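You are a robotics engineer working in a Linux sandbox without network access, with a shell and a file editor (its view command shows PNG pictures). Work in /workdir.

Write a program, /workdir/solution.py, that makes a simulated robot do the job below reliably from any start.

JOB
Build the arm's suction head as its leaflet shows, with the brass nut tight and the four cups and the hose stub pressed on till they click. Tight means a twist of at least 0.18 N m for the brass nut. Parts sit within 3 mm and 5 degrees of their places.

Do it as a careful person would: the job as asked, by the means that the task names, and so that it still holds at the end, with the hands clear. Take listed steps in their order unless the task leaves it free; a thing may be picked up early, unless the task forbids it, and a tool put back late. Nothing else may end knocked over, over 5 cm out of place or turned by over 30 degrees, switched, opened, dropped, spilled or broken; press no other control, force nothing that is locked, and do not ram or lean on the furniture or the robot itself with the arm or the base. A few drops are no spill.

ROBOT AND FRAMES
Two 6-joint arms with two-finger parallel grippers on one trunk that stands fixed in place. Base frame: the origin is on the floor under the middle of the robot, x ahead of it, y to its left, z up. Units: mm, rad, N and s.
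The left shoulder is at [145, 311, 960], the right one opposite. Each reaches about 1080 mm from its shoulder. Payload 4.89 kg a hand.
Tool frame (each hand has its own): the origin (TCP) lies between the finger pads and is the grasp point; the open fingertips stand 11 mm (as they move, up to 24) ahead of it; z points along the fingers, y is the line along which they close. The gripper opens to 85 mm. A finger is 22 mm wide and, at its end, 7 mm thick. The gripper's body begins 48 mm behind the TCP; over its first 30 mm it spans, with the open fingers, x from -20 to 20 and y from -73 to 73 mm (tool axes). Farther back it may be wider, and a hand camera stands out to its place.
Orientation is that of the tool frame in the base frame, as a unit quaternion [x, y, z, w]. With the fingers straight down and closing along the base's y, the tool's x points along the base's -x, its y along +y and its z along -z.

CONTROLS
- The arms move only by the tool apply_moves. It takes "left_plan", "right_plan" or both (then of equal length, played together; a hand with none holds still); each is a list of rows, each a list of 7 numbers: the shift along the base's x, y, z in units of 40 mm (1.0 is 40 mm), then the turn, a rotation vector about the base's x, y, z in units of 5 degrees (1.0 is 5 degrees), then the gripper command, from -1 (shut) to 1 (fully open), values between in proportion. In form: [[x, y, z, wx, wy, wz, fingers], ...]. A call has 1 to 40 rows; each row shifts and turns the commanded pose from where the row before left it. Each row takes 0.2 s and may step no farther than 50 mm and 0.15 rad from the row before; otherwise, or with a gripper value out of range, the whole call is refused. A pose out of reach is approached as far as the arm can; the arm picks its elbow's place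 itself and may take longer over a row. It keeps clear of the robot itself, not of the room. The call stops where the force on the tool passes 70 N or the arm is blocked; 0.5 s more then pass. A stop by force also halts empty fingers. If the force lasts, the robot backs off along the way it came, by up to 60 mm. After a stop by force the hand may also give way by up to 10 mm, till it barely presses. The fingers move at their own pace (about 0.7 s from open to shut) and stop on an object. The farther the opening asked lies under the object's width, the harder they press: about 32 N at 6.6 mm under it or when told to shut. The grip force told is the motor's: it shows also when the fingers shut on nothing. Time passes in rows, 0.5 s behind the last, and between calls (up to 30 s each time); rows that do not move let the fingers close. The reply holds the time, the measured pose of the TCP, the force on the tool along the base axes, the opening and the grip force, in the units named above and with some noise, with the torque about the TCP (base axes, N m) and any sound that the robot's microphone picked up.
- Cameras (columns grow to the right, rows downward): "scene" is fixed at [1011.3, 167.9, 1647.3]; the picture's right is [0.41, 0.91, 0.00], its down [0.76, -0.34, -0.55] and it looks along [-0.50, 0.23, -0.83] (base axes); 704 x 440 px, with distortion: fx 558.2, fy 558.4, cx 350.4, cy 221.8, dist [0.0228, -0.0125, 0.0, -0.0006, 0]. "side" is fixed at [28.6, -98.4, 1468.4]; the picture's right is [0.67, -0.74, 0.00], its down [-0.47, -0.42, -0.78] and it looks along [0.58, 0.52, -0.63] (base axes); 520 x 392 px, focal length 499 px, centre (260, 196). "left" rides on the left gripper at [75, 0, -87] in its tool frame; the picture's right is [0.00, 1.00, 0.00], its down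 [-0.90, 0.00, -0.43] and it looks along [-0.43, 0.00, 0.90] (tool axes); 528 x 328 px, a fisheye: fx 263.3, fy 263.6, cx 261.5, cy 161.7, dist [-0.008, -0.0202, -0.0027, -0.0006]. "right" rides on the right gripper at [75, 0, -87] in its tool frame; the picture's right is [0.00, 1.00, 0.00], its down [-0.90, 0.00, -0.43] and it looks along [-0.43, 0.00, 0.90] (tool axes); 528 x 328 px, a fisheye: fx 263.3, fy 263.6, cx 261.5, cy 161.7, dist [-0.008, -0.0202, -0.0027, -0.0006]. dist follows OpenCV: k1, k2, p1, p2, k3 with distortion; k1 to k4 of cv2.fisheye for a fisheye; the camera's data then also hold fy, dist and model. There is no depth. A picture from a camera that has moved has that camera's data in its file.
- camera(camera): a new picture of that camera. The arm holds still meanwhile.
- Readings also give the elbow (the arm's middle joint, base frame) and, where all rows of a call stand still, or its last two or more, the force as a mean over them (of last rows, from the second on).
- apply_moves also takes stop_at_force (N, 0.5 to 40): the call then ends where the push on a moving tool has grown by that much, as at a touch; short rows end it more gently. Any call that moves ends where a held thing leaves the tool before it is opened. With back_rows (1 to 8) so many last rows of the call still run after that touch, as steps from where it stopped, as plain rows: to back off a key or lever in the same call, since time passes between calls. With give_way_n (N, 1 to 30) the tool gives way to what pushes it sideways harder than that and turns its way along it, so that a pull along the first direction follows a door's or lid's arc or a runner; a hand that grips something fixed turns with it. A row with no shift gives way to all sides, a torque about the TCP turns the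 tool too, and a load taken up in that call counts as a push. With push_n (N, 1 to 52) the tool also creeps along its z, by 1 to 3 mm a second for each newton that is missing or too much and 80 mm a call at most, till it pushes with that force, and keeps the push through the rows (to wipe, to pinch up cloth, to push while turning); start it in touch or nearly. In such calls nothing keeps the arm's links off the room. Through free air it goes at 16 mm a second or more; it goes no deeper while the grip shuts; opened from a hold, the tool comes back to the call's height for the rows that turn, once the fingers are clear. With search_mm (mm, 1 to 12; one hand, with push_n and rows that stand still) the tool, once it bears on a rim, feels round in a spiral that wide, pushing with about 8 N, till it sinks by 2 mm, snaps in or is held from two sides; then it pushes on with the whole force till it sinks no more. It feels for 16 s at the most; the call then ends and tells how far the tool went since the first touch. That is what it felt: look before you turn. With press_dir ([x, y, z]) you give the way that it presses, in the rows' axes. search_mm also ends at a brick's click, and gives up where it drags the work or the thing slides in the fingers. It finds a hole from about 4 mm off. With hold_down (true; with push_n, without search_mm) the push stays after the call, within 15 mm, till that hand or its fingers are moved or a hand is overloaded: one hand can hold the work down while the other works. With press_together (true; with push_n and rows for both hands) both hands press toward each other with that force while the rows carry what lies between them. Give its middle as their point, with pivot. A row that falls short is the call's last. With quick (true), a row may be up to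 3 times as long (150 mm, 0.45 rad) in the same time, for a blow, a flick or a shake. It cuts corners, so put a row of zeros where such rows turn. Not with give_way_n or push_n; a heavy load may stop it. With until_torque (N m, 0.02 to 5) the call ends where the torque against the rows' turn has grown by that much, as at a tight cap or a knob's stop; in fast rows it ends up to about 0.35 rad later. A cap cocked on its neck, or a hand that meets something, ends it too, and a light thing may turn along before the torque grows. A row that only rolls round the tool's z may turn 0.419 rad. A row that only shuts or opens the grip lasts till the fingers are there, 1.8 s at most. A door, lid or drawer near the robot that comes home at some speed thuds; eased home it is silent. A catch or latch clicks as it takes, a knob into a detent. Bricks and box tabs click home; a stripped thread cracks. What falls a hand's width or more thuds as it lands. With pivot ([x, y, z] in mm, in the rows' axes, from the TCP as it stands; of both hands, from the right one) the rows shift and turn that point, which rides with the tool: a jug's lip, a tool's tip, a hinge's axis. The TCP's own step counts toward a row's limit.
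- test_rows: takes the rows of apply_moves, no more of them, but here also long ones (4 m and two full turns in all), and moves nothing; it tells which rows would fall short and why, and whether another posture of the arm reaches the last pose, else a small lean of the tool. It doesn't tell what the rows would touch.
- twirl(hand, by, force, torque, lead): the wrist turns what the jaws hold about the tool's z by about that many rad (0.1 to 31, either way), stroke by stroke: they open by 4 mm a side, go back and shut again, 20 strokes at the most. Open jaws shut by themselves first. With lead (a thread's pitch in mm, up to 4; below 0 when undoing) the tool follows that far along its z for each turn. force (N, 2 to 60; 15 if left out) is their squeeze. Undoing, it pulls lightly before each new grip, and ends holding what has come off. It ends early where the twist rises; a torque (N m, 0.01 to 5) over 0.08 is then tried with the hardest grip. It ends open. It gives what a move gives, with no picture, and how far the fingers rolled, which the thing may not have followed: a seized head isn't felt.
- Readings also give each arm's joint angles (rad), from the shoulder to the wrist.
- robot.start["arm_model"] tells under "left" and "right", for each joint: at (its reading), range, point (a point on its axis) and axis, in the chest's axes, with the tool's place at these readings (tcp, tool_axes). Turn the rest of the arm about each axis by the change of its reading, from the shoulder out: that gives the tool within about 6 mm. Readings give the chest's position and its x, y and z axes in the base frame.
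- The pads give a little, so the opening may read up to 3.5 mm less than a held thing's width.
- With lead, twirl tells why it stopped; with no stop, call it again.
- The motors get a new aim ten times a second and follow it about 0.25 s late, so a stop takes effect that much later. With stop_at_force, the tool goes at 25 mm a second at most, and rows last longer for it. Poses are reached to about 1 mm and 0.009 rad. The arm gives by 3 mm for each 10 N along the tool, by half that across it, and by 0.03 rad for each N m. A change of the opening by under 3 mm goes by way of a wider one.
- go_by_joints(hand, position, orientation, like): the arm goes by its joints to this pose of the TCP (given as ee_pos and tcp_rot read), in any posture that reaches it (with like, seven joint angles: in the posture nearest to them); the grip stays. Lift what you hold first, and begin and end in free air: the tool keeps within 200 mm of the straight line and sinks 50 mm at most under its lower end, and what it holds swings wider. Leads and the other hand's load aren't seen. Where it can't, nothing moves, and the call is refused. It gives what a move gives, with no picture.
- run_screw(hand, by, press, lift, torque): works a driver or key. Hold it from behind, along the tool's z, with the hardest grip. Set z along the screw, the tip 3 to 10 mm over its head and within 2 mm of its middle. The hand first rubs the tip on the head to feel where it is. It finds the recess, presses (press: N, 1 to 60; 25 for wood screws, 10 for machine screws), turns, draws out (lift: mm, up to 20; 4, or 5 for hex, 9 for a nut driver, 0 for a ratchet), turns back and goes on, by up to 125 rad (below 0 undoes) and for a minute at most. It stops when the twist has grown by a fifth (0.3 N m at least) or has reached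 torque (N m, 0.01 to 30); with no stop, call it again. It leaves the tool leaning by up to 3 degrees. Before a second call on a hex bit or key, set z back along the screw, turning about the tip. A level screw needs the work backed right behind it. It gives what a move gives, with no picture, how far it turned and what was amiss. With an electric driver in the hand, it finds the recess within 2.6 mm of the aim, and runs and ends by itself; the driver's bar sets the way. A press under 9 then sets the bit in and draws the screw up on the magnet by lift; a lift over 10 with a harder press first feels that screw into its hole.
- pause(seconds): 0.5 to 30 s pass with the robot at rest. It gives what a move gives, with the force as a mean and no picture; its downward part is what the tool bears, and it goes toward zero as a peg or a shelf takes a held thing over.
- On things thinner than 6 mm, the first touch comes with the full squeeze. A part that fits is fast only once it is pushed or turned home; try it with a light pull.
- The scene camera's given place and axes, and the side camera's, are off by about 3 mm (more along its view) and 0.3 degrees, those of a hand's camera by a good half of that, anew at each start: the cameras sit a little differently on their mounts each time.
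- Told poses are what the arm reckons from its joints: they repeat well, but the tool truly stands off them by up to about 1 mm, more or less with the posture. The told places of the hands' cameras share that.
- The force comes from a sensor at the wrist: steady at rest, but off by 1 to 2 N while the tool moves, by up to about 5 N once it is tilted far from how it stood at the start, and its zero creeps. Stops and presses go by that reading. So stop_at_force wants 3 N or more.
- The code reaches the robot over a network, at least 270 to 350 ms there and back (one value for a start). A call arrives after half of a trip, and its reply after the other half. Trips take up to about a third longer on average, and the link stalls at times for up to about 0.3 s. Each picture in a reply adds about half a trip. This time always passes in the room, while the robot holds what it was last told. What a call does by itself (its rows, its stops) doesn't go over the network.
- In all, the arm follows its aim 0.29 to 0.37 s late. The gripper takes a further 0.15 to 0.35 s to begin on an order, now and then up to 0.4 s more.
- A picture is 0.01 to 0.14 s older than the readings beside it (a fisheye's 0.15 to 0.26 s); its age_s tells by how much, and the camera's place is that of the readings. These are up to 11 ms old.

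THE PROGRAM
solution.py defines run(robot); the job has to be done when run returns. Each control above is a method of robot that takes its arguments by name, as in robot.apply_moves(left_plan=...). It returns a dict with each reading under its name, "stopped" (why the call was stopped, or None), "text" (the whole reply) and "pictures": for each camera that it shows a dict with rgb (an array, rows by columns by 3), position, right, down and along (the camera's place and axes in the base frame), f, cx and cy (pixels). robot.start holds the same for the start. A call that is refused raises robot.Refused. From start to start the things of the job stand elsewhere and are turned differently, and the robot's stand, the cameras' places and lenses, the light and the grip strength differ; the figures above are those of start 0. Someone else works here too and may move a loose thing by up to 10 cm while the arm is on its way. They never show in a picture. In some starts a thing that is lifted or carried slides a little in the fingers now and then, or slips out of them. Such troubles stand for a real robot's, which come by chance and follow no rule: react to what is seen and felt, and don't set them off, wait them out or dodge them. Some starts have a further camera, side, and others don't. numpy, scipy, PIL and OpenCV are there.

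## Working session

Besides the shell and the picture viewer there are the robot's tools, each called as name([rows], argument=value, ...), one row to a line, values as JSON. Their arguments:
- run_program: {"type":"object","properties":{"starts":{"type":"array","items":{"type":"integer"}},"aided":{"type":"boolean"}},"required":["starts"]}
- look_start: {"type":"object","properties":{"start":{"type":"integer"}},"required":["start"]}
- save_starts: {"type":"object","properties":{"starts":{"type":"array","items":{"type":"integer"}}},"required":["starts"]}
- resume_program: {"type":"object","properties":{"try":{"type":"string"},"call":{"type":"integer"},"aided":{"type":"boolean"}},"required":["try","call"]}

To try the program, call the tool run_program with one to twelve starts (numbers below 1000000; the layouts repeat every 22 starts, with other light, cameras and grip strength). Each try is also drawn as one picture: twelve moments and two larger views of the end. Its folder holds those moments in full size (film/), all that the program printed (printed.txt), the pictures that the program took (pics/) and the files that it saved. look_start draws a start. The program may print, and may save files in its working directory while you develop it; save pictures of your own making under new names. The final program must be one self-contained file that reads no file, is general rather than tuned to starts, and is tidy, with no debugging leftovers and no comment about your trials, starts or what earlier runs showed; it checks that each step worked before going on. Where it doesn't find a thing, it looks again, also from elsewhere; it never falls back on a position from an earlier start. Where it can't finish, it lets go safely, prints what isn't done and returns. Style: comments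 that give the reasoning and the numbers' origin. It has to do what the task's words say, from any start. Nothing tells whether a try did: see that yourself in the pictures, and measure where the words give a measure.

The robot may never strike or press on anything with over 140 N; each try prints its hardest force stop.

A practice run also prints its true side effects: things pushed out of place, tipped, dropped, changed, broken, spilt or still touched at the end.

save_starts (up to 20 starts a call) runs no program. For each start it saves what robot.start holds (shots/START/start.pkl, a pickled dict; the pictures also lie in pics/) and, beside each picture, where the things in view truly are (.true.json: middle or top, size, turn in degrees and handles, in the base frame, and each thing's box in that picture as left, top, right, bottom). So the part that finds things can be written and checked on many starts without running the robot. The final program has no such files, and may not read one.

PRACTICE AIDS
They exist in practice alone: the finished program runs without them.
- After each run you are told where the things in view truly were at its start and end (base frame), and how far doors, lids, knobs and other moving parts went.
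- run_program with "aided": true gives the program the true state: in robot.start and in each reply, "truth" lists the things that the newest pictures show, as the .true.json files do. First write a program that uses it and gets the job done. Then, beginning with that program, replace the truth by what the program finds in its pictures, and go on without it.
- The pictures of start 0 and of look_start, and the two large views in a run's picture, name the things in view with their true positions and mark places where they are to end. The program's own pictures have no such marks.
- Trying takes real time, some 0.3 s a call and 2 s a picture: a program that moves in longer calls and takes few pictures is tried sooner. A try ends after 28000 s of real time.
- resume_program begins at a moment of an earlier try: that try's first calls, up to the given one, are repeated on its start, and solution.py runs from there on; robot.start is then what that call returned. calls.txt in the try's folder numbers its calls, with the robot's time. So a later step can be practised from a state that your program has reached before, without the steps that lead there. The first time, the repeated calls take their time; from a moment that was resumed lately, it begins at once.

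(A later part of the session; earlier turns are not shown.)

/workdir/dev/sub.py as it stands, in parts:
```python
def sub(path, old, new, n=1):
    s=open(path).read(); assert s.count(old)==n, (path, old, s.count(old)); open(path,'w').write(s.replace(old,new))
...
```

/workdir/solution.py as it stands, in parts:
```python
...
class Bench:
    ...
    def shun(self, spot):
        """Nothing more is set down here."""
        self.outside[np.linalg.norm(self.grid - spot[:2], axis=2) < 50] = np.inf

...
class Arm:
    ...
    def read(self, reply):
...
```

```bash
cd /workdir; cat src/5_job.py | sed -n 430,840p
```

```text
        self.note_loose(load)
        self.release()

    def note_loose(self, load):
        """Notes where and how a load is let go of. Unless it stands well, it will be looked for in all its rests."""
        part, pose = load.part, load.pose
        rest = min(part.rests, key=lambda r: abs(r.tilt - pose.tilt)) if load.there else part.upright
        yaw = np.arctan2(pose.R[1, 2], pose.R[0, 2]) if rest.lying else pose.yaw
        self.bench.loose.append(Thing.at(rest, pose.out(part.middle), yaw, brought=True))
        if not load.there or pose.tilt > 0.1:
            self.bench.fallen.add(part)

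    def fetch(self, part):
        """Gets the part into the builder's hand. One that it cannot take upright is first stood up or brought nearer."""
        for _ in range(6):
            thing, arm, pose = self.approach(part)
            self.take(thing, arm, pose)
            if arm is self.builder and not thing.rest.tilt and (lean_of(pose) < 0.1 or part is SEAL):
                return
            self.set_down()
        raise Trouble(f'the {part.name} could not be stood up within reach')

    # ---- getting ready

    def get_ready(self):
        """Finds the kit and shares out the work. The builder is the arm that would need the less handed over;
        moving the body counts as much as all the other parts."""
        bench = self.bench
        for view in self.overviews():
            bench.loose = bench.survey(view, self.wanted())
            if sum(thing.sure for thing in bench.loose) > len(STEPS) / 2:
                break
        else:
            raise Trouble('the kit is not to be seen')
        # Now that it is known where the kit lies, look-alikes far from it drop out.
        bench.mark_patch()
        bench.loose = bench.survey(view, self.wanted())
        bench.map(view)
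        self.builder, self.helper = sorted((self.builder, self.helper), key=lambda arm: sum(
            12 * (arm.distance(t.place) > WORKING_REACH) if t.part is BODY else arm.distance(t.place) > 885
            for t in bench.loose))
        note('builder', self.builder.name, [(t.part.name[:4], *map(int, t.pose.p[:2]), round(float(t.score), 2)) for t in bench.loose])

    def place_body(self):
        """The head is built where the body stands if both arms reach it there; else the body is moved first."""
        for attempt in range(3):
            thing, arm, pose = self.approach(BODY)
            self.bench.map(self.scene())
            if (NEAREST < self.builder.distance(thing.place) < WORKING_REACH
                    and (attempt or self.helper.distance(thing.place) < BRACING_REACH)):
                self.bench.fit_on(BODY, self.calibrate(thing.pose))
                return self.bench.loose.remove(thing)
            self.take(thing, arm, pose)
            self.set_down()
        raise Trouble('the head body could not be brought within reach')

    def calibrate(self, body):
        """Finds how the builder's camera sits on its mount, from six pictures of the body. Returns the body's pose."""
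        arm, views = self.builder, []
        # Turning the hand tells the camera's error across its view from the body's place, and two heights that along it.
        for roll, height, back in ((0, 140, 0), (0, 200, 0), (2, 140, 0), (2, 140, 55), (-2, 140, 55), (-2, 200, -20)):
            yaw = arm.easy_yaw(body.p) + roll
            self.travel(arm, tool(body.p + height * UP - back * flat(yaw), yaw))
            views.append(arm.look())
        fit = Fit(views, BODY, body, reach=10, calibrate=True)
        fit = Fit(views, BODY, fit.pose, reach=2, calibrate=True)
        note('calibrated', fit, fit.mount.round(4))
        if fit.share < 0.75:
            raise Trouble('the pictures of the head body do not agree')
        arm.mount = fit.mount
        return fit.pose

    # ---- building

    def see_head(self, view):
        """Measures the head in this picture and says so, or else goes to look for it from higher up."""
        if self.bench.follow_head(view, self.load.seen_in(view)):
            return True
        for view in self.looks_round(self.builder, self.bench.stacks[-1].pose.p):
            if self.bench.find_head(view, self.load.seen_in(view)):
                return False
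        raise Trouble('the head is not to be seen')

    def seat(self, part, at):
        """The pose of a part when it is home."""
        frame = self.bench.stacks[-1].pose
        return Pose.upright(*frame.out([*at, 0])[:2], BENCH + part.seat, frame.yaw + CROSS_LEAD * (part is CROSS))

    def sight(self):
        """Measures the load and the head in one picture. False if the hand had to move off to find the head."""
        view = self.builder.look()
        self.load.check_unmoved(view, self.bench.head())
        return self.see_head(view)

    def aim(self, at):
        """Brings the load over its seat, its foot a little above the shaft, pin or spigot."""
        load = self.load
        arm, part = load.arm, load.part
        turns = np.arange(part.fold) * 2 * np.pi / part.fold if part.fold else ALL_ROUND
        for _ in range(4):
            seat = self.seat(part, at)
            _, pose = self.best_pose(arm, [place @ load.held.inverse() for place in turned(seat, turns)], part.width + 8)
            note('room', _)
            if pose is None:
                raise Trouble('the head is out of reach')
            self.travel(arm, pose)
            if not self.sight():
                continue
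            # The last look is from 8 mm over the mouth. Part and head are in one picture, so the camera's errors cancel.
            foot = self.seat(part, at).p + (part.mouth + 8 - part.seat) * UP
            arm.go(arm.pose.shifted(foot - load.pose.p), step=12, settle=2, stop_at_force=8)
            if not self.sight():
                continue
            shift = (self.seat(part, at).p - load.pose.p) * [1, 1, 0]
            note('shift', shift.round(2), 'turn', np.degrees(self.skew(part, load.pose)), 'tilt', np.degrees(load.pose.tilt))
            # A move of under 4 mm is true to a tenth or so; after a longer one it looks again.
            if np.linalg.norm(shift) < 4 and load.pose.tilt < 0.05:
                return self.line_up(shift)
        raise Trouble(f'the {part.name} could not be lined up')

    def skew(self, part, pose):
        """The turn still wanting: the cross has an arm over the lug, the light ring a lamp over each arm."""
        return wrap(self.seat(part, (0, 0)).yaw - pose.yaw, 2 * np.pi / part.fold) if part.fold else 0

    def line_up(self, shift):
        load = self.load
        load.arm.go(load.pose.nudged([*shift, 0, 0, self.skew(load.part, load.pose)]) @ load.held.inverse())

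    def gap(self):
        return self.load.pose.p[2] - BENCH - self.load.part.seat

    def lower(self, within):
        """Lets the load down until it is within so many mm of its seat."""
        arm = self.builder
        for attempt in range(4):
            # A part that has stuck twice sits on a rim, so it feels round for the hole.
            if attempt == 2:
                arm.push(10, search_mm=3)
            arm.feel(-(self.gap() + 5) * UP)
            self.load.check()
            note('gap', self.gap())
            if self.gap() < within:
                return
        raise Trouble(f'the {self.load.part.name} sticks {self.gap():.0f} mm above its seat')

    def snap_on(self):
        """Presses ever harder until the click is heard, but no harder than a weak grip holds without sliding."""
        for force in (12, 18, 24):
            if not self.builder.clicked:
                self.builder.push(force)
                note('gap', self.gap())
        if not self.builder.clicked:
            raise Trouble(f'the {self.load.part.name} did not click')

    def regrip_nut(self, height, joint):
        """Opens, goes to this height and angle of the last joint, and shuts again."""
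        arm = self.builder
        arm.grip(NUT.width + 9)
        arm.play(rows_along(arm.way([arm.pose.shifted((height - arm.pose.p[2]) * UP)], 45))
                 + arm.rolling(arm.last_joint - joint))
        arm.grip(0)
        self.load.check()

    def reject_nut(self):
        """The nut looks alike from both sides, but upside down it finds no thread and slides to its seat."""
        load = self.load
        load.check_unmoved(load.arm.look(), self.bench.head())
        load.held, load.fast = load.held @ NUT.rests[-1].pose, False
        load.taken = load.held
        raise Trouble('the brass nut slides past the thread, so it is upside down')

    def screw_on(self):
        """Runs the nut down in strokes of nearly a turn, until it resists close to its seat."""
        arm = self.builder
        home, left, flats = arm.pose.p[2] - self.gap(), self.gap(), []
        self.load.fast = True
        # The thread takes the nut 8 mm over its seat, which is seven strokes. The way left is counted by the pitch,
        # as the fingers creep down the nut. 0.08 N m is above the thread's drag and below what turns the head.
        for _ in range(11):
            before = arm.last_joint
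            resisted = arm.play(arm.rolling(before + arm.LAST_JOINT), push_n=8, until_torque=0.08)
            left -= PITCH * (before - arm.last_joint) / (2 * np.pi)
            flats.append(arm.opening)
            note('left', left, 'gap', self.gap())
            if self.gap() < min(left - 4.5, 1):
                self.reject_nut()
            if resisted and left < 1.5:
                return self.tighten(home, min(flats))
            self.regrip_nut(home + max(left, 0), arm.LAST_JOINT)
        raise Trouble('the brass nut does not run home')

    def grip_flats(self, home, flats, joint):
        """Grips the nut square on two of its twelve flats, with the last joint near this angle: on flats the fingers
        close farthest and hold the most twist."""
        arm = self.builder
        joint += wrap(arm.last_joint - joint, np.pi / 6)
        for back in np.radians(np.arange(0, 33, 4)):
            self.regrip_nut(home, joint + back)
            if arm.opening < flats + 0.25:
                return

    def turn_nut(self, home, flats, force, joint=0.0):
        """Short slow turns, pressing down with this force. The twist is read after each, when its peak has passed.
        Returns the twist that three readings have reached."""
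        arm, highest = self.builder, [0, 0, 0]
        for turn in range(18):
            # The grip is renewed when the pads have crept down the nut or have begun to ride up on its corners.
            if not turn or arm.pose.p[2] < home - 3.5 or arm.opening > flats + 0.55:
                self.grip_flats(home, flats, joint)
                arm.push(force)
            arm.play(arm.rolling(0.044, 0.022), push_n=force)
            highest = sorted(highest + [arm.twist])[1:]
            note('twist', arm.twist, arm.opening - flats, arm.pose.p[2] - home)
            if highest[0] >= FIRM:
                break
        note('tighten', arm.squeeze, force, highest)
        return highest[0]

    def plan_brace(self):
        """The helper's pose with its shut fingertips in the path of the hose stub, under the cross, or None."""
        helper, middle = self.helper, self.bench.stacks[0].pose.p
        x, y, _ = helper.shoulder - middle
        poses = [tool((0, 0, 0), np.arctan2(y, x) + turn, -np.pi / 4) for turn in np.radians([0, -15, 15, -30, 30])]
        # The stub goes round at 58 mm, and 35 mm up it is clear of both the lug and the cross.
        tips = [middle + 54 * flat(pose.yaw) + 35 * UP - pose.out(tip_reach(0) * UP) for pose in poses]
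        room, pose = self.best_pose(helper, [pose.shifted(tip) for pose, tip in zip(poses, tips)], 0)
        note('brace', room, pose and np.degrees(pose.yaw), helper.distance(middle))
        return pose if room > 0 else None

    def turn_braced(self, home, flats):
        """Tightens with the helper as a stop. The head is first turned by its nut till the stub is nearly there."""
        arm, helper, bench = self.builder, self.helper, self.bench
        self.release()
        nut = self.on_seat(NUT, (0, 0))
        if not nut:
            raise Trouble('the brass nut is not to be seen on the head')
        self.take_again(NUT, nut)
        self.load.fast, stop = True, self.plan_brace()
        if not stop:
            return 0
        # Stub and fingers take up 10 and 17 degrees to a side, so 34 leave a gap of some 7 mm.
        by = wrap(bench.stacks[0].pose.yaw - stop.yaw - np.radians(34))
        self.regrip_nut(home, by / 2)
        arm.play(arm.rolling(by, 0.12))
        bench.move_head(*turned(bench.stacks[-1].pose, [-by]))
        along, helper.asked = stop.R[:, 2], 0.0
        self.parked.discard(helper)
        try:
            # The helper comes and goes along its own axis, under the builder's hand, whose fingers are set across that.
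            helper.go(stop.shifted(-370 * along), stop.shifted(-70 * along))
            helper.go(stop, step=10, stop_at_force=6)
            return self.turn_nut(home, flats, 3, wrap(arm.last_joint + stop.yaw - arm.pose.yaw, np.pi))
        except Trouble as trouble:
            print(f'The head could not be braced: {trouble}.')
            return 0
        finally:
            arm.grip(NUT.width + NUT.play)
            helper.go(helper.pose.shifted(max(OVER_ALL - helper.pose.p[2], 0) / along[2] * along))
            self.park(helper)

    def tighten(self, home, flats):
        """The loose head turns along on the bench at about 0.1 N m, so the helper stops it. Where that cannot be done,
        the builder presses it down instead, with as much as the pads bear without sliding."""
        force = min(0.46 * self.builder.squeeze, 17)
        if self.turn_braced(home, flats) < TIGHT and self.turn_nut(home, flats, force) < TIGHT:
            raise Trouble('the brass nut does not get tight')

    def on_seat(self, part, at):
        """Looks for the part on the head: on its seat, or else higher up its shaft, pin or spigot. A seal ring let go of
        off its middle lies tipped by 8 to 16 degrees, 2 to 6 mm to its low side. Returns the pose, or None."""
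        arm, bench = self.builder, self.bench
        found, surest = None, 0

        def best(guesses, spread=SEATED):
            fit = max((Fit([view], part, guess, spread, bench.head(), 2 if spread is ASKEW else 1) for guess in guesses),
                      key=lambda f: f.share * (f.count >= 20))
            shown = fit.count >= 20 and painted(view, part, fit.pose, bench.head()) > 0.4
            note('placed', fit, (fit.pose.p - seat.p).round(1), shown)
            return fit.share * shown, Pose.upright(*fit.pose.p,
                                                   lamps(view, fit.pose.p)[0] if part is LIGHT else fit.pose.yaw)

        for view in chain([arm.look()], self.looks_round(arm, bench.stacks[-1].pose.p)):
            shaft = [(part, self.seat(part, at))]
            if not (bench.follow_head(view, shaft) or bench.find_head(view, shaft)):
                continue
            seat = self.seat(part, at)
            share, seated = best(turned(seat, part.upright.turns))
            if part is SEAL:
                rival, pose = best([seat.nudged([*off * flat(low)[:2], 2.5, *tilt * flat(low + np.pi / 2)])
                                    for low in TURNS[::4] for off, tilt in ((2, 0.15), (6, 0.28))], ASKEW)
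            else:
                rival, pose = best(seated.shifted(up * UP) for up in np.arange(1.5, part.mouth - part.seat, 1.5))
            # Outlines a little higher up look much alike, so a rival must be clearly better than the seat.
            if share > max(0.42, rival - 0.2):
                return seated
            if rival > max(0.5, surest):
                found, surest = pose, rival
        return found

    def sits_right(self, part, at, pose):
        """Inside the job's 3 mm and 5 degrees. One picture gives the height only roughly, and lower() has felt it."""
        x, y, z = pose.p - self.seat(part, at).p if pose else np.full(3, np.inf)
        return np.hypot(x, y) < 2.5 and z < 4 and abs(self.skew(part, pose)) < 0.06

    def take_off_seal(self, pose):
        """Takes an askew ring just above the collar, 60 degrees round from its raised side: nearer to that, the
        inner finger would meet the shaft."""
        arm, seat = self.builder, self.seat(SEAL, (0, 0))
        x, y, _ = pose.p - seat.p
        thing, arm.asked = Thing(SEAL.upright, Pose(seat.p + [1.2 * x, 1.2 * y, 4.5])), 11.0
        yaws = np.arctan2(y, x) - np.radians([135, 150, 165])
        _, goal = self.best_pose(arm, [grasp(thing, yaw, np.radians(SEAL_LEAN)) for yaw in yaws], arm.asked)
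        if goal:
            self.travel(arm, goal)
            self.grip(thing, arm, goal.p)
        raise Trouble('the seal ring lies askew')

    def put_on(self, part, at, begun):
        """Puts a part on its seat, fastens it and lets go. begun is its pose if it is on the head already."""
        if begun:
            self.take_again(part, begun)
            self.load.fast = part is NUT
            self.line_up(1.5 * bool(part.fold) * UP)
        else:
            self.at_head = self.builder.clicked = False
            self.fetch(part)
            self.at_head = True
            self.aim(at)
        # The nut stops on its thread and the stub and cups on their catches; the seal ring drops the last bit.
        self.lower({NUT: 9, SEAL: 6, STUB: 5, CUP: 5}.get(part, 3.5))
        if part in (STUB, CUP):
            self.snap_on()
        if part is NUT and not begun and self.gap() < 3:
            self.reject_nut()
        if part is NUT:
            self.screw_on()
        self.release()

    def mount(self, part, at):
        """One step of the leaflet. After a failed try the part may be on the head already, so that is looked at first."""
        pose = self.at_head and self.on_seat(part, at)
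        if pose:
            self.bench.loose = [t for t in self.bench.loose if t.part is not part or not t.brought]
        unfastened = part is NUT or part in (STUB, CUP) and not self.builder.clicked
        if unfastened or not self.sits_right(part, at, pose):
            if pose and part is SEAL:
                self.take_off_seal(pose)
            self.put_on(part, at, pose)
            pose = self.on_seat(part, at)
        if not self.sits_right(part, at, pose):
            raise Trouble(f'the {part.name} does not sit right')
        self.bench.fit_on(part, Pose.upright(*self.seat(part, at).p, pose.yaw))
        self.at_head = False

    def free_hand(self):
        """After a step that failed: what is still held goes back on the bench, and the hands go up."""
        for _ in range(3):
            if self.load and self.load.there and not self.load.fast:
                try:
                    self.rise(self.load.arm)
                    self.set_down()
                    self.at_head = False
                except Trouble as trouble:
                    print(f'Trying another spot: {trouble}.')
        if self.load:
            if self.load.there and not self.load.fast:
                self.load.arm.feel((BENCH - self.load.part.lowest(self.load.pose)) * UP)
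            self.note_loose(self.load)
            self.release()
        for arm in {self.builder, self.helper} - self.parked:
            self.rise(arm)

    def build(self):
        """Takes the steps in turn. A step that fails is begun afresh, five times at the most."""
        self.get_ready()
        for part, at in STEPS:
            note('=====', part.name)
            for tries_left in range(5, -1, -1):
                try:
                    self.place_body() if part is BODY else self.mount(part, at)
                    break
                except Trouble as trouble:
                    if not tries_left:
                        raise
                    print(f'Trying again: {trouble}.')
                    self.free_hand()
                    self.bench.mistaken.clear()


def run(robot):
    """Builds the head, and in any case lets go and draws the hands back."""
    job = Job(robot)
    try:
        job.build()
        print('The suction head is built.')
    except (Trouble, robot.Refused) as trouble:
        print(f'Giving up: {trouble}. Not done: {", ".join(part.name for part in job.wanted())}.')
    try:
        job.free_hand()
        job.park(job.builder)
    except (Trouble, robot.Refused) as trouble:
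        print(f'The hands could not be drawn back: {trouble}.')
```

```bash
cd /workdir; cat src/4_arm.py; cat dev/tsurvey.py; cat /tmp/c1.py; cat dev/mk.sh dev/final.py
```

```text
# ---------------------------------------------------------------- moving

DOWN = np.diag([1.0, -1.0, -1.0])
# The hand camera in the tool frame, as the pictures' data give it.
CAMERA = Pose((75, 0, -87.8), spin([0, -0.4456, 0]) @ spin([0, 0, np.pi / 2]))
STILL = np.zeros(6)
# At this height of the TCP the fingertips pass 30 mm over a standing leaflet.
OVER_ALL = BENCH + 320


def tool(p, yaw, lean=0.0):
    """Fingers down with the camera on the side of yaw, then leant so that the camera comes on top."""
    return Pose(p, spin(yaw * UP) @ spin([0, -lean, 0]) @ DOWN)


def lean_of(pose):
    return np.arcsin(pose.R[2, 0])


def rows_along(poses):
    """Rows for apply_moves, less the fingers: in its units of 40 mm and 5 degrees."""
    return [[*(b.p - a.p) / 40, *Rotation.from_matrix(b.R @ a.R.T).as_rotvec(degrees=True) / 5]
            for a, b in zip(poses, poses[1:])]


class Arm:
    """One arm. offset is how far the TCP stands off its told place by the camera's data, and mount the camera's own
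    error. beyond lists poses that the arm turned out not to reach."""

    # From the arm model: the span of upper arm and forearm, stretched (425 + 392) and with the elbow folded to its
    # stop, then the wrist's offsets aside and ahead, and its distance from the TCP.
    STRETCHED, FOLDED, ASIDE, AHEAD, HAND = 817.0, 150.0, 134.0, 100.0, 242.0
    # The last joint goes to 2.96 rad either way.
    LAST_JOINT = 2.95

    def __init__(self, robot, name):
        self.robot, self.name = robot, name
        self.side = 1 if name == 'left' else -1
        self.shoulder = np.add(robot.start['chest position'], robot.start['arm_model'][name]['point'][0])
        self.offset, self.mount = np.zeros(3), np.zeros(6)
        self.asked, self.sunk, self.clicked, self.beyond = 85.0, 0.0, False, []
        self.read(robot.start)

    def read(self, reply):
        self.reply = reply
        self.told = Pose(reply[f'{self.name}_ee_pos'], Rotation.from_quat(reply[f'{self.name}_tcp_rot']).as_matrix())
        self.opening = reply[f'{self.name}_width']
        self.force = np.array(reply[f'{self.name}_contact_force'])
        self.squeeze = reply[f'{self.name}_finger_force']
        self.twist = reply[f'{self.name}_ft_torque'][2]
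        self.last_joint = self.side * reply[f'{self.name}_joint angles'][-1]
        # The reply tells of a click that the microphone picked up as a snap.
        self.clicked |= 'snap' in reply['text']

    @property
    def pose(self):
        return self.told.shifted(self.offset)

    def distance(self, p):
        return np.hypot(*(p - self.shoulder)[:2])

    def posture(self, pose):
        """For a tool pose: the bearing of the arm's plane, the last joint's angle, the length of arm
        to spare, and the middles of the wrist's three housings."""
        wrist = pose.out([0, 0, -self.HAND]) - self.shoulder
        heading = np.arctan2(wrist[1], wrist[0]) + self.side * np.arcsin(min(self.ASIDE / np.hypot(*wrist[:2]), 1))
        across = flat(heading + np.pi / 2)
        ahead = np.cross(pose.R[:, 2], across)
        ahead /= np.linalg.norm(ahead)
        corner = wrist - self.AHEAD * ahead
        span = np.hypot(corner @ flat(heading), corner[2])
        return (heading, np.arctan2(-ahead @ pose.R[:, 1], -ahead @ pose.R[:, 0]),
                min(self.STRETCHED - span, span - self.FOLDED),
                self.shoulder + [wrist, corner, corner + self.side * self.ASIDE * across])

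    def easy_yaw(self, p):
        """The tool's yaw over a place with the last joint in the middle of its range."""
        return self.posture(tool(p, 0))[0] + np.pi

    @property
    def parking(self):
        """In front of the arm's own shoulder, clear of the bench's middle."""
        p = np.array([380, 480 * self.side, OVER_ALL])
        return tool(p, self.easy_yaw(p))

    def within_reach(self, pose):
        """The pose, moved towards the middle of the arm's range as far as it has to be."""
        outward = (pose.p - self.shoulder) * [1, 1, 0] / self.distance(pose.p)
        while (slack := self.posture(pose)[2]) < 8:
            pose = pose.shifted((9 - slack) * outward * (1 if self.distance(pose.p) < 560 else -1))
        return pose

    def path(self, start, goals, step):
        """Poses a row apart along straight ways, kept in reach, turning in the sense that spares the last joint."""
        poses = [start]
        for goal in map(self.within_reach, goals):
            start = poses[-1]
            turn = sum(self.posture(goal)[:2]) - sum(self.posture(start)[:2])
            turn += wrap(goal.yaw - start.yaw - turn)
            tip = Rotation.from_matrix(start.R.T @ spin(-turn * UP) @ goal.R).as_rotvec()
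            # A row may go 50 mm and 0.15 rad.
            least = max(np.linalg.norm(goal.p - start.p) / step, np.hypot(turn, np.linalg.norm(tip)) / 0.14)
            for rows in count(max(int(np.ceil(least - 0.02)), 1)):
                leg = [self.within_reach(Pose(start.p + t * (goal.p - start.p),
                                              spin(t * turn * UP) @ start.R @ spin(t * tip)))
                       for t in np.linspace(0, 1, rows + 1)[1:]]
                if all(np.linalg.norm(b.p - a.p) < 49 for a, b in zip([start] + leg, leg)):
                    break
            poses += leg
        return poses

    def play(self, rows, **options):
        """Runs up to 40 rows and returns why they were stopped, if they were."""
        plan = [[*map(float, row), self.asked / 42.5 - 1] for row in rows]
        self.read(self.robot.apply_moves(**{f'{self.name}_plan': plan}, **options))
        if self.reply['stopped']:
            self.sunk = 0.0
        elif 'push_n' in options:
            # After a push the aim lies deeper than the tool by the give of the arm (0.3 mm/N) and of the pads.
            self.sunk = 0.385 * options['push_n']
        return self.reply['stopped']

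    def way(self, goals, step):
        """The path from the arm's present aim, which the rows of a call count from."""
        start, self.sunk = self.pose.shifted(self.sunk * self.pose.R[:, 2]), 0.0
        return self.path(start, goals, step)

    def go(self, *goals, step=45.0, settle=0, **options):
        """Through free air; settle adds rows of rest, so that a picture taken next is sharp and true."""
        poses = self.way(goals, step)
        poses += poses[-1:] * settle
        for first in range(0, len(poses) - 1, 40):
            leg = poses[first:first + 41]
            stopped = self.play(rows_along(leg), **options)
            if stopped:
                raise Trouble(f'the {self.name} arm was {stopped}')
            if not self.pose.near(leg[-1], 10, 0.1):
                # With no force on the tool, it is the arm's own limit.
                if np.linalg.norm(self.force) > 12:
                    raise Trouble(f'the {self.name} arm has met something')
                self.beyond.append(poses[-1])
                raise OutOfReach(f'the {self.name} arm falls short')

    def feel(self, shift, force=6.0):
        """Moves slowly until the tool meets something, and tells whether it did."""
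        step = max(8.0, np.linalg.norm(shift) / 30)
        return bool(self.play(rows_along(self.way([self.pose.shifted(shift)], step)), stop_at_force=force))

    def push(self, force, **options):
        """Presses along the fingers with this force."""
        return self.play([STILL] * 3, push_n=force, **options)

    def rolling(self, by, pace=0.41):
        """Rows that turn the tool about its own z, clockwise from above. Such a row may turn 0.419 rad."""
        rows = max(int(np.ceil(abs(by) / pace)), 1)
        return [[0, 0, 0, *self.told.R[:, 2] * np.degrees(by / rows) / 5]] * rows

    def grip(self, opening):
        self.asked = float(np.clip(opening, 0, 85))
        self.play([STILL] * 2)

    def holds(self, width):
        """Whether the shut fingers have something of this width. The opening may read 3.5 mm under it."""
        return max(width - 5, 0.4 * width) < self.opening < width + 5

    def look(self):
        """A picture by the hand's camera, which knows where the fingers are in it."""
        view = View(self.robot.camera(camera=self.name)['pictures'][self.name], self.mount)
        view.tool, view.hand = view.told @ CAMERA.inverse(), hand_shape(self.opening)
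        view.hidden_by = [(view.hand, view.tool)]
        self.offset = view.tool.p - self.told.p
        return view
import sys,pickle,time,json,glob,numpy as np,cv2
from PIL import Image
sys.path.insert(0,'/workdir/dev')
from truth import truth
exec(open('/workdir/solution.py').read())
PART=dict(body=BODY,imp=IMPELLER,fil=FILTER,seal=SEAL,cover=COVER,cross=CROSS,light=LIGHT,nut=NUT,cup=CUP,stub=STUB)
NAME={v:k for k,v in PART.items()}
def pic(f):
    d=json.load(open(f[:-4]+'.json')); d['rgb']=np.array(Image.open(f).convert('RGB')); return d
def cases():
    for s in [*range(40),*range(200,220)]:
        yield s,pickle.load(open(f'shots/{s}/start.pkl','rb'))['pictures']['scene'],[t for t in truth(s%22) if t[0]!='leaf']
    for s in range(40,51):
        yield s,pic(f'runs/059_start{s}/pics/000_scene.png'),[t for t in truth(s%22) if t[0]!='leaf']
if __name__=='__main__':
    out=[]
    for s,p,T in cases():
        v=View(p); S=Survey(v,Bench.MIDDLE,Bench.REACH); b=Bench(); b.map(v)
        top=np.uint8(b.margin>0); hull=cv2.convexHull(cv2.findNonZero(top))
        off=CELL*cv2.distanceTransform(1-cv2.fillConvexPoly(np.zeros_like(top),hull,1),cv2.DIST_L2,5)
        depth=CELL*cv2.distanceTransform(1-top,cv2.DIST_L2,5)
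        C=[]
        for n,part in PART.items():
            for sc,pose in S.candidates(part.upright,8):
                ij=tuple(np.int32((pose.p[:2]-b.grid[0,0])/CELL))
                d=min([np.linalg.norm(pose.p[:2]-t[1]) for t in T if t[0]==n],default=999)
                other=min(np.linalg.norm(pose.p[:2]-t[1]) for t in T)
                C.append((n,float(sc),pose.p[:2],d<25,other<35,off[ij],depth[ij]))
        out.append((s,T,C))
    pickle.dump(out,open('/tmp/cands.pkl','wb'))
exec(open('/workdir/dev/sub.py').read())
def before(path, anchor, comment):
    s=open(path).read(); assert s.count(anchor)==1,(anchor,s.count(anchor))
    i=s.rfind('\n',0,s.index(anchor))+1; pad=s[i:len(s)-len(s[i:].lstrip(' '))]
    open(path,'w').write(s[:i]+''.join(f'{pad}# {l}\n' for l in comment.split('\n'))+s[i:])
def doc(path, anchor, words):
    s=open(path).read(); assert s.count(anchor)==1,(anchor,s.count(anchor))
    i=s.rfind('\n',0,s.index(anchor))+1; pad=s[i:len(s)-len(s[i:].lstrip(' '))]+'    '
    j=s.index(':\n',i)+2; extra='\n'*(s[i:].startswith('class') and not s[j:].startswith('\n'))
    open(path,'w').write(s[:j]+pad+'"""'+words.replace('\n','\n'+pad)+'"""\n'+extra+s[j:])
cd /workdir; python dev/build.py src/1_shapes.py src/2_fit.py src/3_find.py src/4_arm.py src/5_job.py dev/debug.py "$@"; python -m pyflakes solution.py 2>/dev/null | head
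# builds the final solution.py (no notes, no debug harness); with a folder name, compares the code with that version
import sys,re,ast,glob
def text(d): return re.sub(r'(?m)^ *note\(.*\n','',''.join(open(f).read() for f in sorted(glob.glob(f'/workdir/{d}/[1-5]_*.py'))))
def code(s):
    t=ast.parse(s)
    for n in ast.walk(t):
        if isinstance(n,(ast.Module,ast.ClassDef,ast.FunctionDef)) and ast.get_docstring(n): n.body=n.body[1:]
    return ast.dump(t)
s=text('src')
if len(sys.argv)>1: print('same code:',code(s)==code(text(sys.argv[1])))
else: open('/workdir/solution.py','w').write(s)
print(s.count('\n'),'lines; longest',max(map(len,s.split('\n'))))
```

```bash
cd /workdir; cat > /tmp/e1.py <<'EOF'
exec(open('/tmp/c1.py').read())
sub(F,'''        """Nothing more is set down here."""
        self.outside[np.linalg.norm(self.grid - spot[:2], axis=2) < 50] = np.inf''','''        """Nothing more is set down here: the spot counts as well outside the patch."""
        self.outside[np.linalg.norm(self.grid - spot[:2], axis=2) < 50] = 100''')
EOF
python /tmp/e1.py; sh dev/mk.sh; python -c "
import ast;ast.parse(open('solution.py').read())"; sed -n 1,40p src/1_shapes.py; cat dev/debug.py; ls runs | tail -15; ls runs/059_start42/pics | head -30
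```

```text
"""Builds the suction head in the order of its leaflet.

The head body stands on the bench. The hose stub clicks onto the spigot on its lug. Over its shaft go the impeller,
the seal ring, the pleated filter, the filter cover, the nozzle cross (one arm over the lug), the light ring (a lamp
over each arm) and the brass nut. The four cups click onto the pins of the cross.

Seeing: the scene camera finds each part roughly by its colour and footprint. A hand camera then measures it by
fitting a model's edges to the picture, and in the same way measures the head and the part in the fingers together.
Moving: one arm, the builder, fits all the parts. The other, the helper, hands over those that the builder cannot take
and keeps the head from turning while the nut is tightened. Whatever touches something moves by feel.
Checking: every step is checked by force, sound and a picture. One that fails is begun afresh from what is then seen.

Units are mm, rad and N, in the base frame. A part's own frame has its origin in the middle of its lower face, z up.
"""
from contextlib import suppress
from itertools import chain, count, product

import cv2
import numpy as np
from scipy.spatial.transform import Rotation

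UP = np.array([0.0, 0.0, 1.0])
# Height of the bench top, as the fingertips feel it.
BENCH = 740.0
# Maps have cells of about one pixel of the scene camera (1.1 m away, focal length 560 px).
CELL = 2.0
# First guesses of a part's turn. Half a step moves the body's lug by under 4 mm, which a fit still catches.
TURNS = np.radians(np.arange(0, 360, 6))


class Trouble(Exception):
    """A step did not work out."""


class OutOfReach(Trouble):
    """An arm did not get to a pose, though it met nothing."""


# ---------------------------------------------------------------- geometry



import pickle, traceback
SHOTS, CALLS, LOG = [], [0], []
def note(*a):
    LOG.append('    ' + ' '.join(str(round(float(x), 2) if isinstance(x, (float, np.floating)) else x) for x in a))
_print = print
def print(*a):
    note('PRINT', *a); _print(*a)
Fit.__repr__ = lambda self: (f'{self.pose.p.round(2)} yaw {np.degrees(self.pose.yaw):.1f} tilt {np.degrees(self.pose.tilt):.1f} share {self.share:.2f}/{self.count}')
class Spy:
    def __init__(self, robot):
        self.robot, self.start, self.Refused = robot, robot.start, robot.Refused
    def apply_moves(self, **k):
        r = self.robot.apply_moves(**k); CALLS[0] += 1
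        n = 'left' if 'left_plan' in k else 'right'
        extra = ' '.join(l.split('; the commanded')[0][:200] for l in r['text'].split('\n') if not l.startswith(('left', 'right', 'chest', 't:', 'truth')))
        o = {a: b for a, b in k.items() if 'plan' not in a}
        y = np.degrees(Pose(R=Rotation.from_quat(r[n + '_tcp_rot']).as_matrix()).yaw)
        LOG.append(f"#{CALLS[0]} t={r['t']:.0f} {n[0]} n={len(k[n + '_plan'])} {o or ''} p={r[n + '_ee_pos']} y={y:.0f} F={r[n + '_contact_force']} T={r[n+'_ft_torque'][2]} w={r[n + '_width']} {extra}")
        return r
    def camera(self, camera):
        r = self.robot.camera(camera=camera); CALLS[0] += 1
        arm = {a.name: a for a in (JOB[0].builder, JOB[0].helper)}.get(camera)
        T = r.get('truth') or []
        T = T['things'] if isinstance(T, dict) else T
        SHOTS.append(dict(r['pictures'][camera], tag=f'#{CALLS[0]}', cam=camera, width=arm and arm.opening, mount=arm.mount if arm else np.zeros(6), truth=T))
        near = [f"{o['name']} {o['centre']} {o['yaw']} t{o['tilt']}" for o in T if arm and np.hypot(*(np.array(o['centre']) - arm.told.p)[:2]) < 32 and JOB[0].load and o['name'] == JOB[0].load.part.name]
        LOG.append(f'#{CALLS[0]} shot {len(SHOTS) - 1} {camera} {near or ""}')
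        return r
JOB = []
_init = Job.__init__
def init(self, robot):
    JOB.append(self); _init(self, robot)
Job.__init__ = init
_run = run
def run(robot):
    try:
        _run(Spy(robot))
    except Exception:
        LOG.append(traceback.format_exc()); _print(LOG[-1])
    open('log.txt', 'w').write('\n'.join(LOG) + '\n')
    pickle.dump(SHOTS, open('shots.pkl', 'wb'))
057_start3
057_start7
058_start0
058_start30
059_start40
059_start41
059_start42
059_start43
059_start44
059_start45
059_start46
059_start47
059_start48
059_start49
059_start50
000_left.json
000_left.png
000_right.json
000_right.png
000_scene.json
000_scene.png
000_side.json
000_side.png
004_right.json
004_right.png
005_scene.json
005_scene.png
007_right.json
007_right.png
009_right.json
009_right.png
012_right.json
012_right.png
014_right.json
014_right.png
017_right.json
017_right.png
019_right.json
019_right.png
022_right.json
022_right.png
024_right.json
024_right.png
028_right.json
028_right.pngTraceback (most recent call last):
  File "/tmp/e1.py", line 2, in <module>
    sub(F,'''        """Nothing more is set down here."""
    ~~~^^^^^^^^^^^^^^^^^^^^^^^^^^^^^^^^^^^^^^^^^^^^^^^^^^
            self.outside[np.linalg.norm(self.grid - spot[:2], axis=2) < 50] = np.inf''','''        """Nothing more is set down here: the spot counts as well outside the patch."""
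            ^^^^^^^^^^^^^^^^^^^^^^^^^^^^^^^^^^^^^^^^^^^^^^^^^^^^^^^^^^^^^^^^^^^^^^^^^^^^^^^^^^^^^^^^^^^^^^^^^^^^^^^^^^^^^^^^^^^^^^^^^^^^^^^^^^^^^^^^^^^^^^^^^^^^^^^^^^^^^^^^^^^^^^
            self.outside[np.linalg.norm(self.grid - spot[:2], axis=2) < 50] = 100''')
            ^^^^^^^^^^^^^^^^^^^^^^^^^^^^^^^^^^^^^^^^^^^^^^^^^^^^^^^^^^^^^^^^^^^^^^^^^
  File "<string>", line 2, in sub
AssertionError: ('/workdir/src/2_fit.py', '        """Nothing more is set down here."""\n        self.outside[np.linalg.norm(self.grid - spot[:2], axis=2) < 50] = np.inf', 0)
```

```bash
cd /workdir; cat dev/sub.py; sed -i 's/^sub(F,/sub(B,/' /tmp/e1.py; python /tmp/e1.py; sh dev/mk.sh; grep -n "outside" solution.py
```

```text
def sub(path, old, new, n=1):
    s=open(path).read(); assert s.count(old)==n, (path, old, s.count(old)); open(path,'w').write(s.replace(old,new))
S,F,B,A,J=['/workdir/src/'+n for n in ('1_shapes.py','2_fit.py','3_find.py','4_arm.py','5_job.py')]
142:        """About how far points (own frame) lie outside the shape; below zero inside."""
201:        outside = np.min([part.distance(self.pose.into(patch + z * UP)) for z in np.arange(2, self.height, 2)], axis=0)
202:        self.around, self.slices = abs(outside - 6) < 2, []
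328:        """Pixels of points, by OpenCV's lens models. Far outside the picture these fold back, hence the caps."""
696:        self.bare, self.pale, self.outside = np.zeros((3, *self.grid.shape[:2]), np.float32)
709:        likely = ramp(self.outside, 420, 170) * np.where(self.margin > 0, 1, 0.7)
750:        rating[(room < min(part.radius + 8, 62)) | (self.outside[::4, ::4] >= border)] = -np.inf
770:            ring = (abs(np.linalg.norm(grid - body.p[:2], axis=2) - length) < 4) & (self.outside[::4, ::4] < 70)
784:        self.outside = CELL * cv2.distanceTransform(1 - patch, cv2.DIST_L2, 5)
787:        """Nothing more is set down here: the spot counts as well outside the patch."""
788:        self.outside[np.linalg.norm(self.grid - spot[:2], axis=2) < 50] = 100
1247:        arm, places = self.builder, self.bench.grid[self.bench.outside < 14]
```

run_program(starts=[42,46,48,7], aided=true)

```text
start 42: the program ran to its end; ended at 583 s after 297 calls; force stops 0; side effects: none; picture: runs/061_start42/film.png
truly, at the start (base frame, mm): head body middle [444.0, -177.0, 787.0], turned -166.0 degrees; impeller middle [413.0, 51.0, 754.0], turned 45.0 degrees; pleated filter middle [734.0, -187.0, 752.0], turned -140.0 degrees; seal ring middle [618.0, -42.0, 744.0], turned -54.0 degrees; filter cover middle [704.0, 90.0, 754.0], turned -113.0 degrees; nozzle cross middle [562.0, 212.0, 750.0], turned -71.0 degrees; light ring middle [684.0, -127.0, 745.0], turned -82.0 degrees; brass nut middle [785.0, 47.0, 747.0], turned -70.0 degrees; suction cup middle [508.0, 11.0, 754.0], turned -68.0 degrees; suction cup middle [855.0, -190.0, 754.0], turned 34.0 degrees; suction cup middle [630.0, -262.0, 754.0], turned -112.0 degrees; suction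 cup middle [775.0, -291.0, 754.0], turned -15.0 degrees; hose stub middle [848.0, -138.0, 764.0], turned 55.0 degrees; yellow heat sink middle [820.0, -328.0, 748.0], turned -45.0 degrees
truly, at the end (base frame, mm): head body middle [442.0, -170.0, 787.0], turned 156.0 degrees; impeller middle [453.0, -176.0, 764.0], turned -16.0 degrees; pleated filter middle [454.0, -176.0, 790.0], turned -178.0 degrees; seal ring middle [454.0, -175.0, 774.0], turned -91.0 degrees; filter cover middle [454.0, -176.0, 792.0], turned -153.0 degrees; nozzle cross middle [454.0, -176.0, 816.0], turned -113.0 degrees; light ring middle [454.0, -175.0, 819.0], turned -83.0 degrees; brass nut middle [454.0, -176.0, 833.0], turned -90.0 degrees; suction cup middle [471.0, -136.0, 828.0], turned 21.0 degrees; suction cup middle [437.0, -215.0, 828.0], turned 123.0 degrees; suction cup middle [494.0, -192.0, 828.0], turned -60.0 degrees; suction cup middle [415.0, -159.0, 828.0], turned -97.0 degrees; hose stub middle [401.0, -152.0, 774.0], turned 153.0 degrees
Trying again: the hose stub is no longer where it was seen.
The suction head is built.

start 46: the program ran to its end; ended at 609 s after 296 calls; force stops 0; side effects: none; picture: runs/061_start46/film.png
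truly, at the start (base frame, mm): head body middle [793.0, -41.0, 787.0], turned 53.0 degrees; impeller middle [700.0, 63.0, 754.0], turned 48.0 degrees; pleated filter middle [929.0, -77.0, 752.0], turned 8.0 degrees; seal ring middle [441.0, -70.0, 744.0], turned 123.0 degrees; filter cover middle [709.0, 169.0, 754.0], turned 131.0 degrees; nozzle cross middle [555.0, 149.0, 750.0], turned 51.0 degrees; light ring middle [625.0, -209.0, 745.0], turned 89.0 degrees; brass nut middle [673.0, -65.0, 747.0], turned 111.0 degrees; suction cup middle [740.0, -197.0, 754.0], turned -27.0 degrees; suction cup middle [621.0, -26.0, 754.0], turned -152.0 degrees; suction cup middle [618.0, 213.0, 754.0], turned -165.0 degrees; suction cup middle [874.0, -211.0, 754.0], turned 74.0 degrees; hose stub middle [765.0, 140.0, 764.0], turned 128.0 degrees; yellow heat sink middle [856.0, -293.0, 748.0], turned -45.0 degrees; blue driver module middle [897.0, -334.0, 751.0], turned -45.0 degrees; red heat sink middle [906.0, -242.0, 748.0], turned -45.0 degrees
truly, at the end (base frame, mm): head body middle [772.0, -59.0, 787.0], turned -164.0 degrees; impeller middle [786.0, -55.0, 764.0], turned 173.0 degrees; pleated filter middle [785.0, -56.0, 790.0], turned 100.0 degrees; seal ring middle [785.0, -56.0, 774.0], turned -55.0 degrees; filter cover middle [786.0, -55.0, 792.0], turned -91.0 degrees; nozzle cross middle [785.0, -56.0, 816.0], turned -163.0 degrees; light ring middle [786.0, -56.0, 819.0], turned 168.0 degrees; brass nut middle [785.0, -56.0, 833.0], turned -82.0 degrees; suction cup middle [827.0, -43.0, 828.0], turned 58.0 degrees; suction cup middle [798.0, -97.0, 828.0], turned 143.0 degrees; suction cup middle [744.0, -68.0, 828.0], turned -111.0 degrees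; suction cup middle [773.0, -14.0, 828.0], turned 1.0 degrees; hose stub middle [730.0, -72.0, 774.0], turned -156.0 degrees
The suction head is built.

start 48: the program ran to its end; ended at 748 s after 315 calls; force stops 0; side effects: none; picture: runs/061_start48/film.png
truly, at the start (base frame, mm): head body middle [705.0, -122.0, 787.0], turned -28.0 degrees; impeller middle [537.0, -139.0, 754.0], turned 116.0 degrees; pleated filter middle [869.0, -191.0, 752.0], turned 25.0 degrees; seal ring middle [478.0, -23.0, 744.0], turned -50.0 degrees; filter cover middle [681.0, 34.0, 754.0], turned -14.0 degrees; nozzle cross middle [541.0, 116.0, 750.0], turned -46.0 degrees; light ring middle [798.0, 17.0, 745.0], turned 63.0 degrees; brass nut middle [708.0, -320.0, 747.0], turned -100.0 degrees; suction cup middle [765.0, -268.0, 754.0], turned 109.0 degrees; suction cup middle [957.0, -132.0, 754.0], turned -139.0 degrees; suction cup middle [586.0, -24.0, 754.0], turned -129.0 degrees; suction cup middle [640.0, 147.0, 754.0], turned 136.0 degrees; hose stub middle [668.0, -271.0, 764.0], turned 1.0 degrees; yellow heat sink middle [820.0, -328.0, 748.0], turned -45.0 degrees; blue driver module middle [861.0, -369.0, 751.0], turned -45.0 degrees; red heat sink middle [871.0, -277.0, 748.0], turned -45.0 degrees
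truly, at the end (base frame, mm): head body middle [679.0, -120.0, 787.0], turned -169.0 degrees; impeller middle [692.0, -117.0, 764.0], turned -37.0 degrees; pleated filter middle [692.0, -118.0, 790.0], turned -111.0 degrees; seal ring middle [692.0, -117.0, 774.0], turned 171.0 degrees; filter cover middle [692.0, -117.0, 792.0], turned -155.0 degrees; nozzle cross middle [692.0, -117.0, 816.0], turned -169.0 degrees; light ring middle [692.0, -117.0, 819.0], turned -79.0 degrees; brass nut middle [692.0, -117.0, 833.0], turned 143.0 degrees; suction cup middle [684.0, -75.0, 828.0], turned -157.0 degrees; suction cup middle [700.0, -160.0, 828.0], turned -98.0 degrees; suction cup middle [734.0, -109.0, 828.0], turned -95.0 degrees; suction cup middle [650.0, -126.0, 828.0], turned 51.0 degrees; hose stub middle [635.0, -129.0, 774.0], turned -137.0 degrees
The suction head is built.

start 7: the program ran to its end; ended at 590 s after 293 calls; force stops 0; side effects: none; picture: runs/061_start7/film.png
truly, at the start (base frame, mm): head body middle [661.0, 449.0, 787.0], turned -138.0 degrees; impeller middle [633.0, 176.0, 754.0], turned -34.0 degrees; pleated filter middle [867.0, 431.0, 752.0], turned -82.0 degrees; seal ring middle [656.0, 255.0, 744.0], turned 84.0 degrees; filter cover middle [420.0, 219.0, 754.0], turned 0.0 degrees; nozzle cross middle [475.0, 521.0, 750.0], turned -15.0 degrees; light ring middle [827.0, 351.0, 745.0], turned 15.0 degrees; brass nut middle [546.0, 360.0, 747.0], turned 47.0 degrees; suction cup middle [803.0, 460.0, 754.0], turned -170.0 degrees; suction cup middle [405.0, 412.0, 754.0], turned 129.0 degrees; suction cup middle [585.0, 296.0, 754.0], turned 6.0 degrees; suction cup middle [642.0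, 317.0, 754.0], turned 178.0 degrees; hose stub middle [723.0, 283.0, 764.0], turned 19.0 degrees; suction head leaflet middle [614.0, 699.0, 873.0], turned 0.0 degrees
truly, at the end (base frame, mm): head body middle [676.0, 444.0, 787.0], turned -75.0 degrees; impeller middle [673.0, 457.0, 764.0], turned 47.0 degrees; pleated filter middle [673.0, 457.0, 790.0], turned -15.0 degrees; seal ring middle [673.0, 457.0, 774.0], turned 145.0 degrees; filter cover middle [672.0, 457.0, 792.0], turned 82.0 degrees; nozzle cross middle [673.0, 458.0, 816.0], turned 16.0 degrees; light ring middle [673.0, 457.0, 819.0], turned 108.0 degrees; brass nut middle [673.0, 457.0, 833.0], turned 128.0 degrees; suction cup middle [685.0, 416.0, 828.0], turned -94.0 degrees; suction cup middle [714.0, 470.0, 828.0], turned 71.0 degrees; suction cup middle [661.0, 499.0, 828.0], turned 97.0 degrees; suction cup middle [632.0, 446.0, 828.0], turned 113.0 degrees; hose stub middle [688.0, 401.0, 774.0], turned -176.0 degrees; suction head leaflet middle [614.0, 699.0, 873.0], turned 0.0 degrees
Trying again: the fingers do not get down to the seal ring.
The suction head is built.
```

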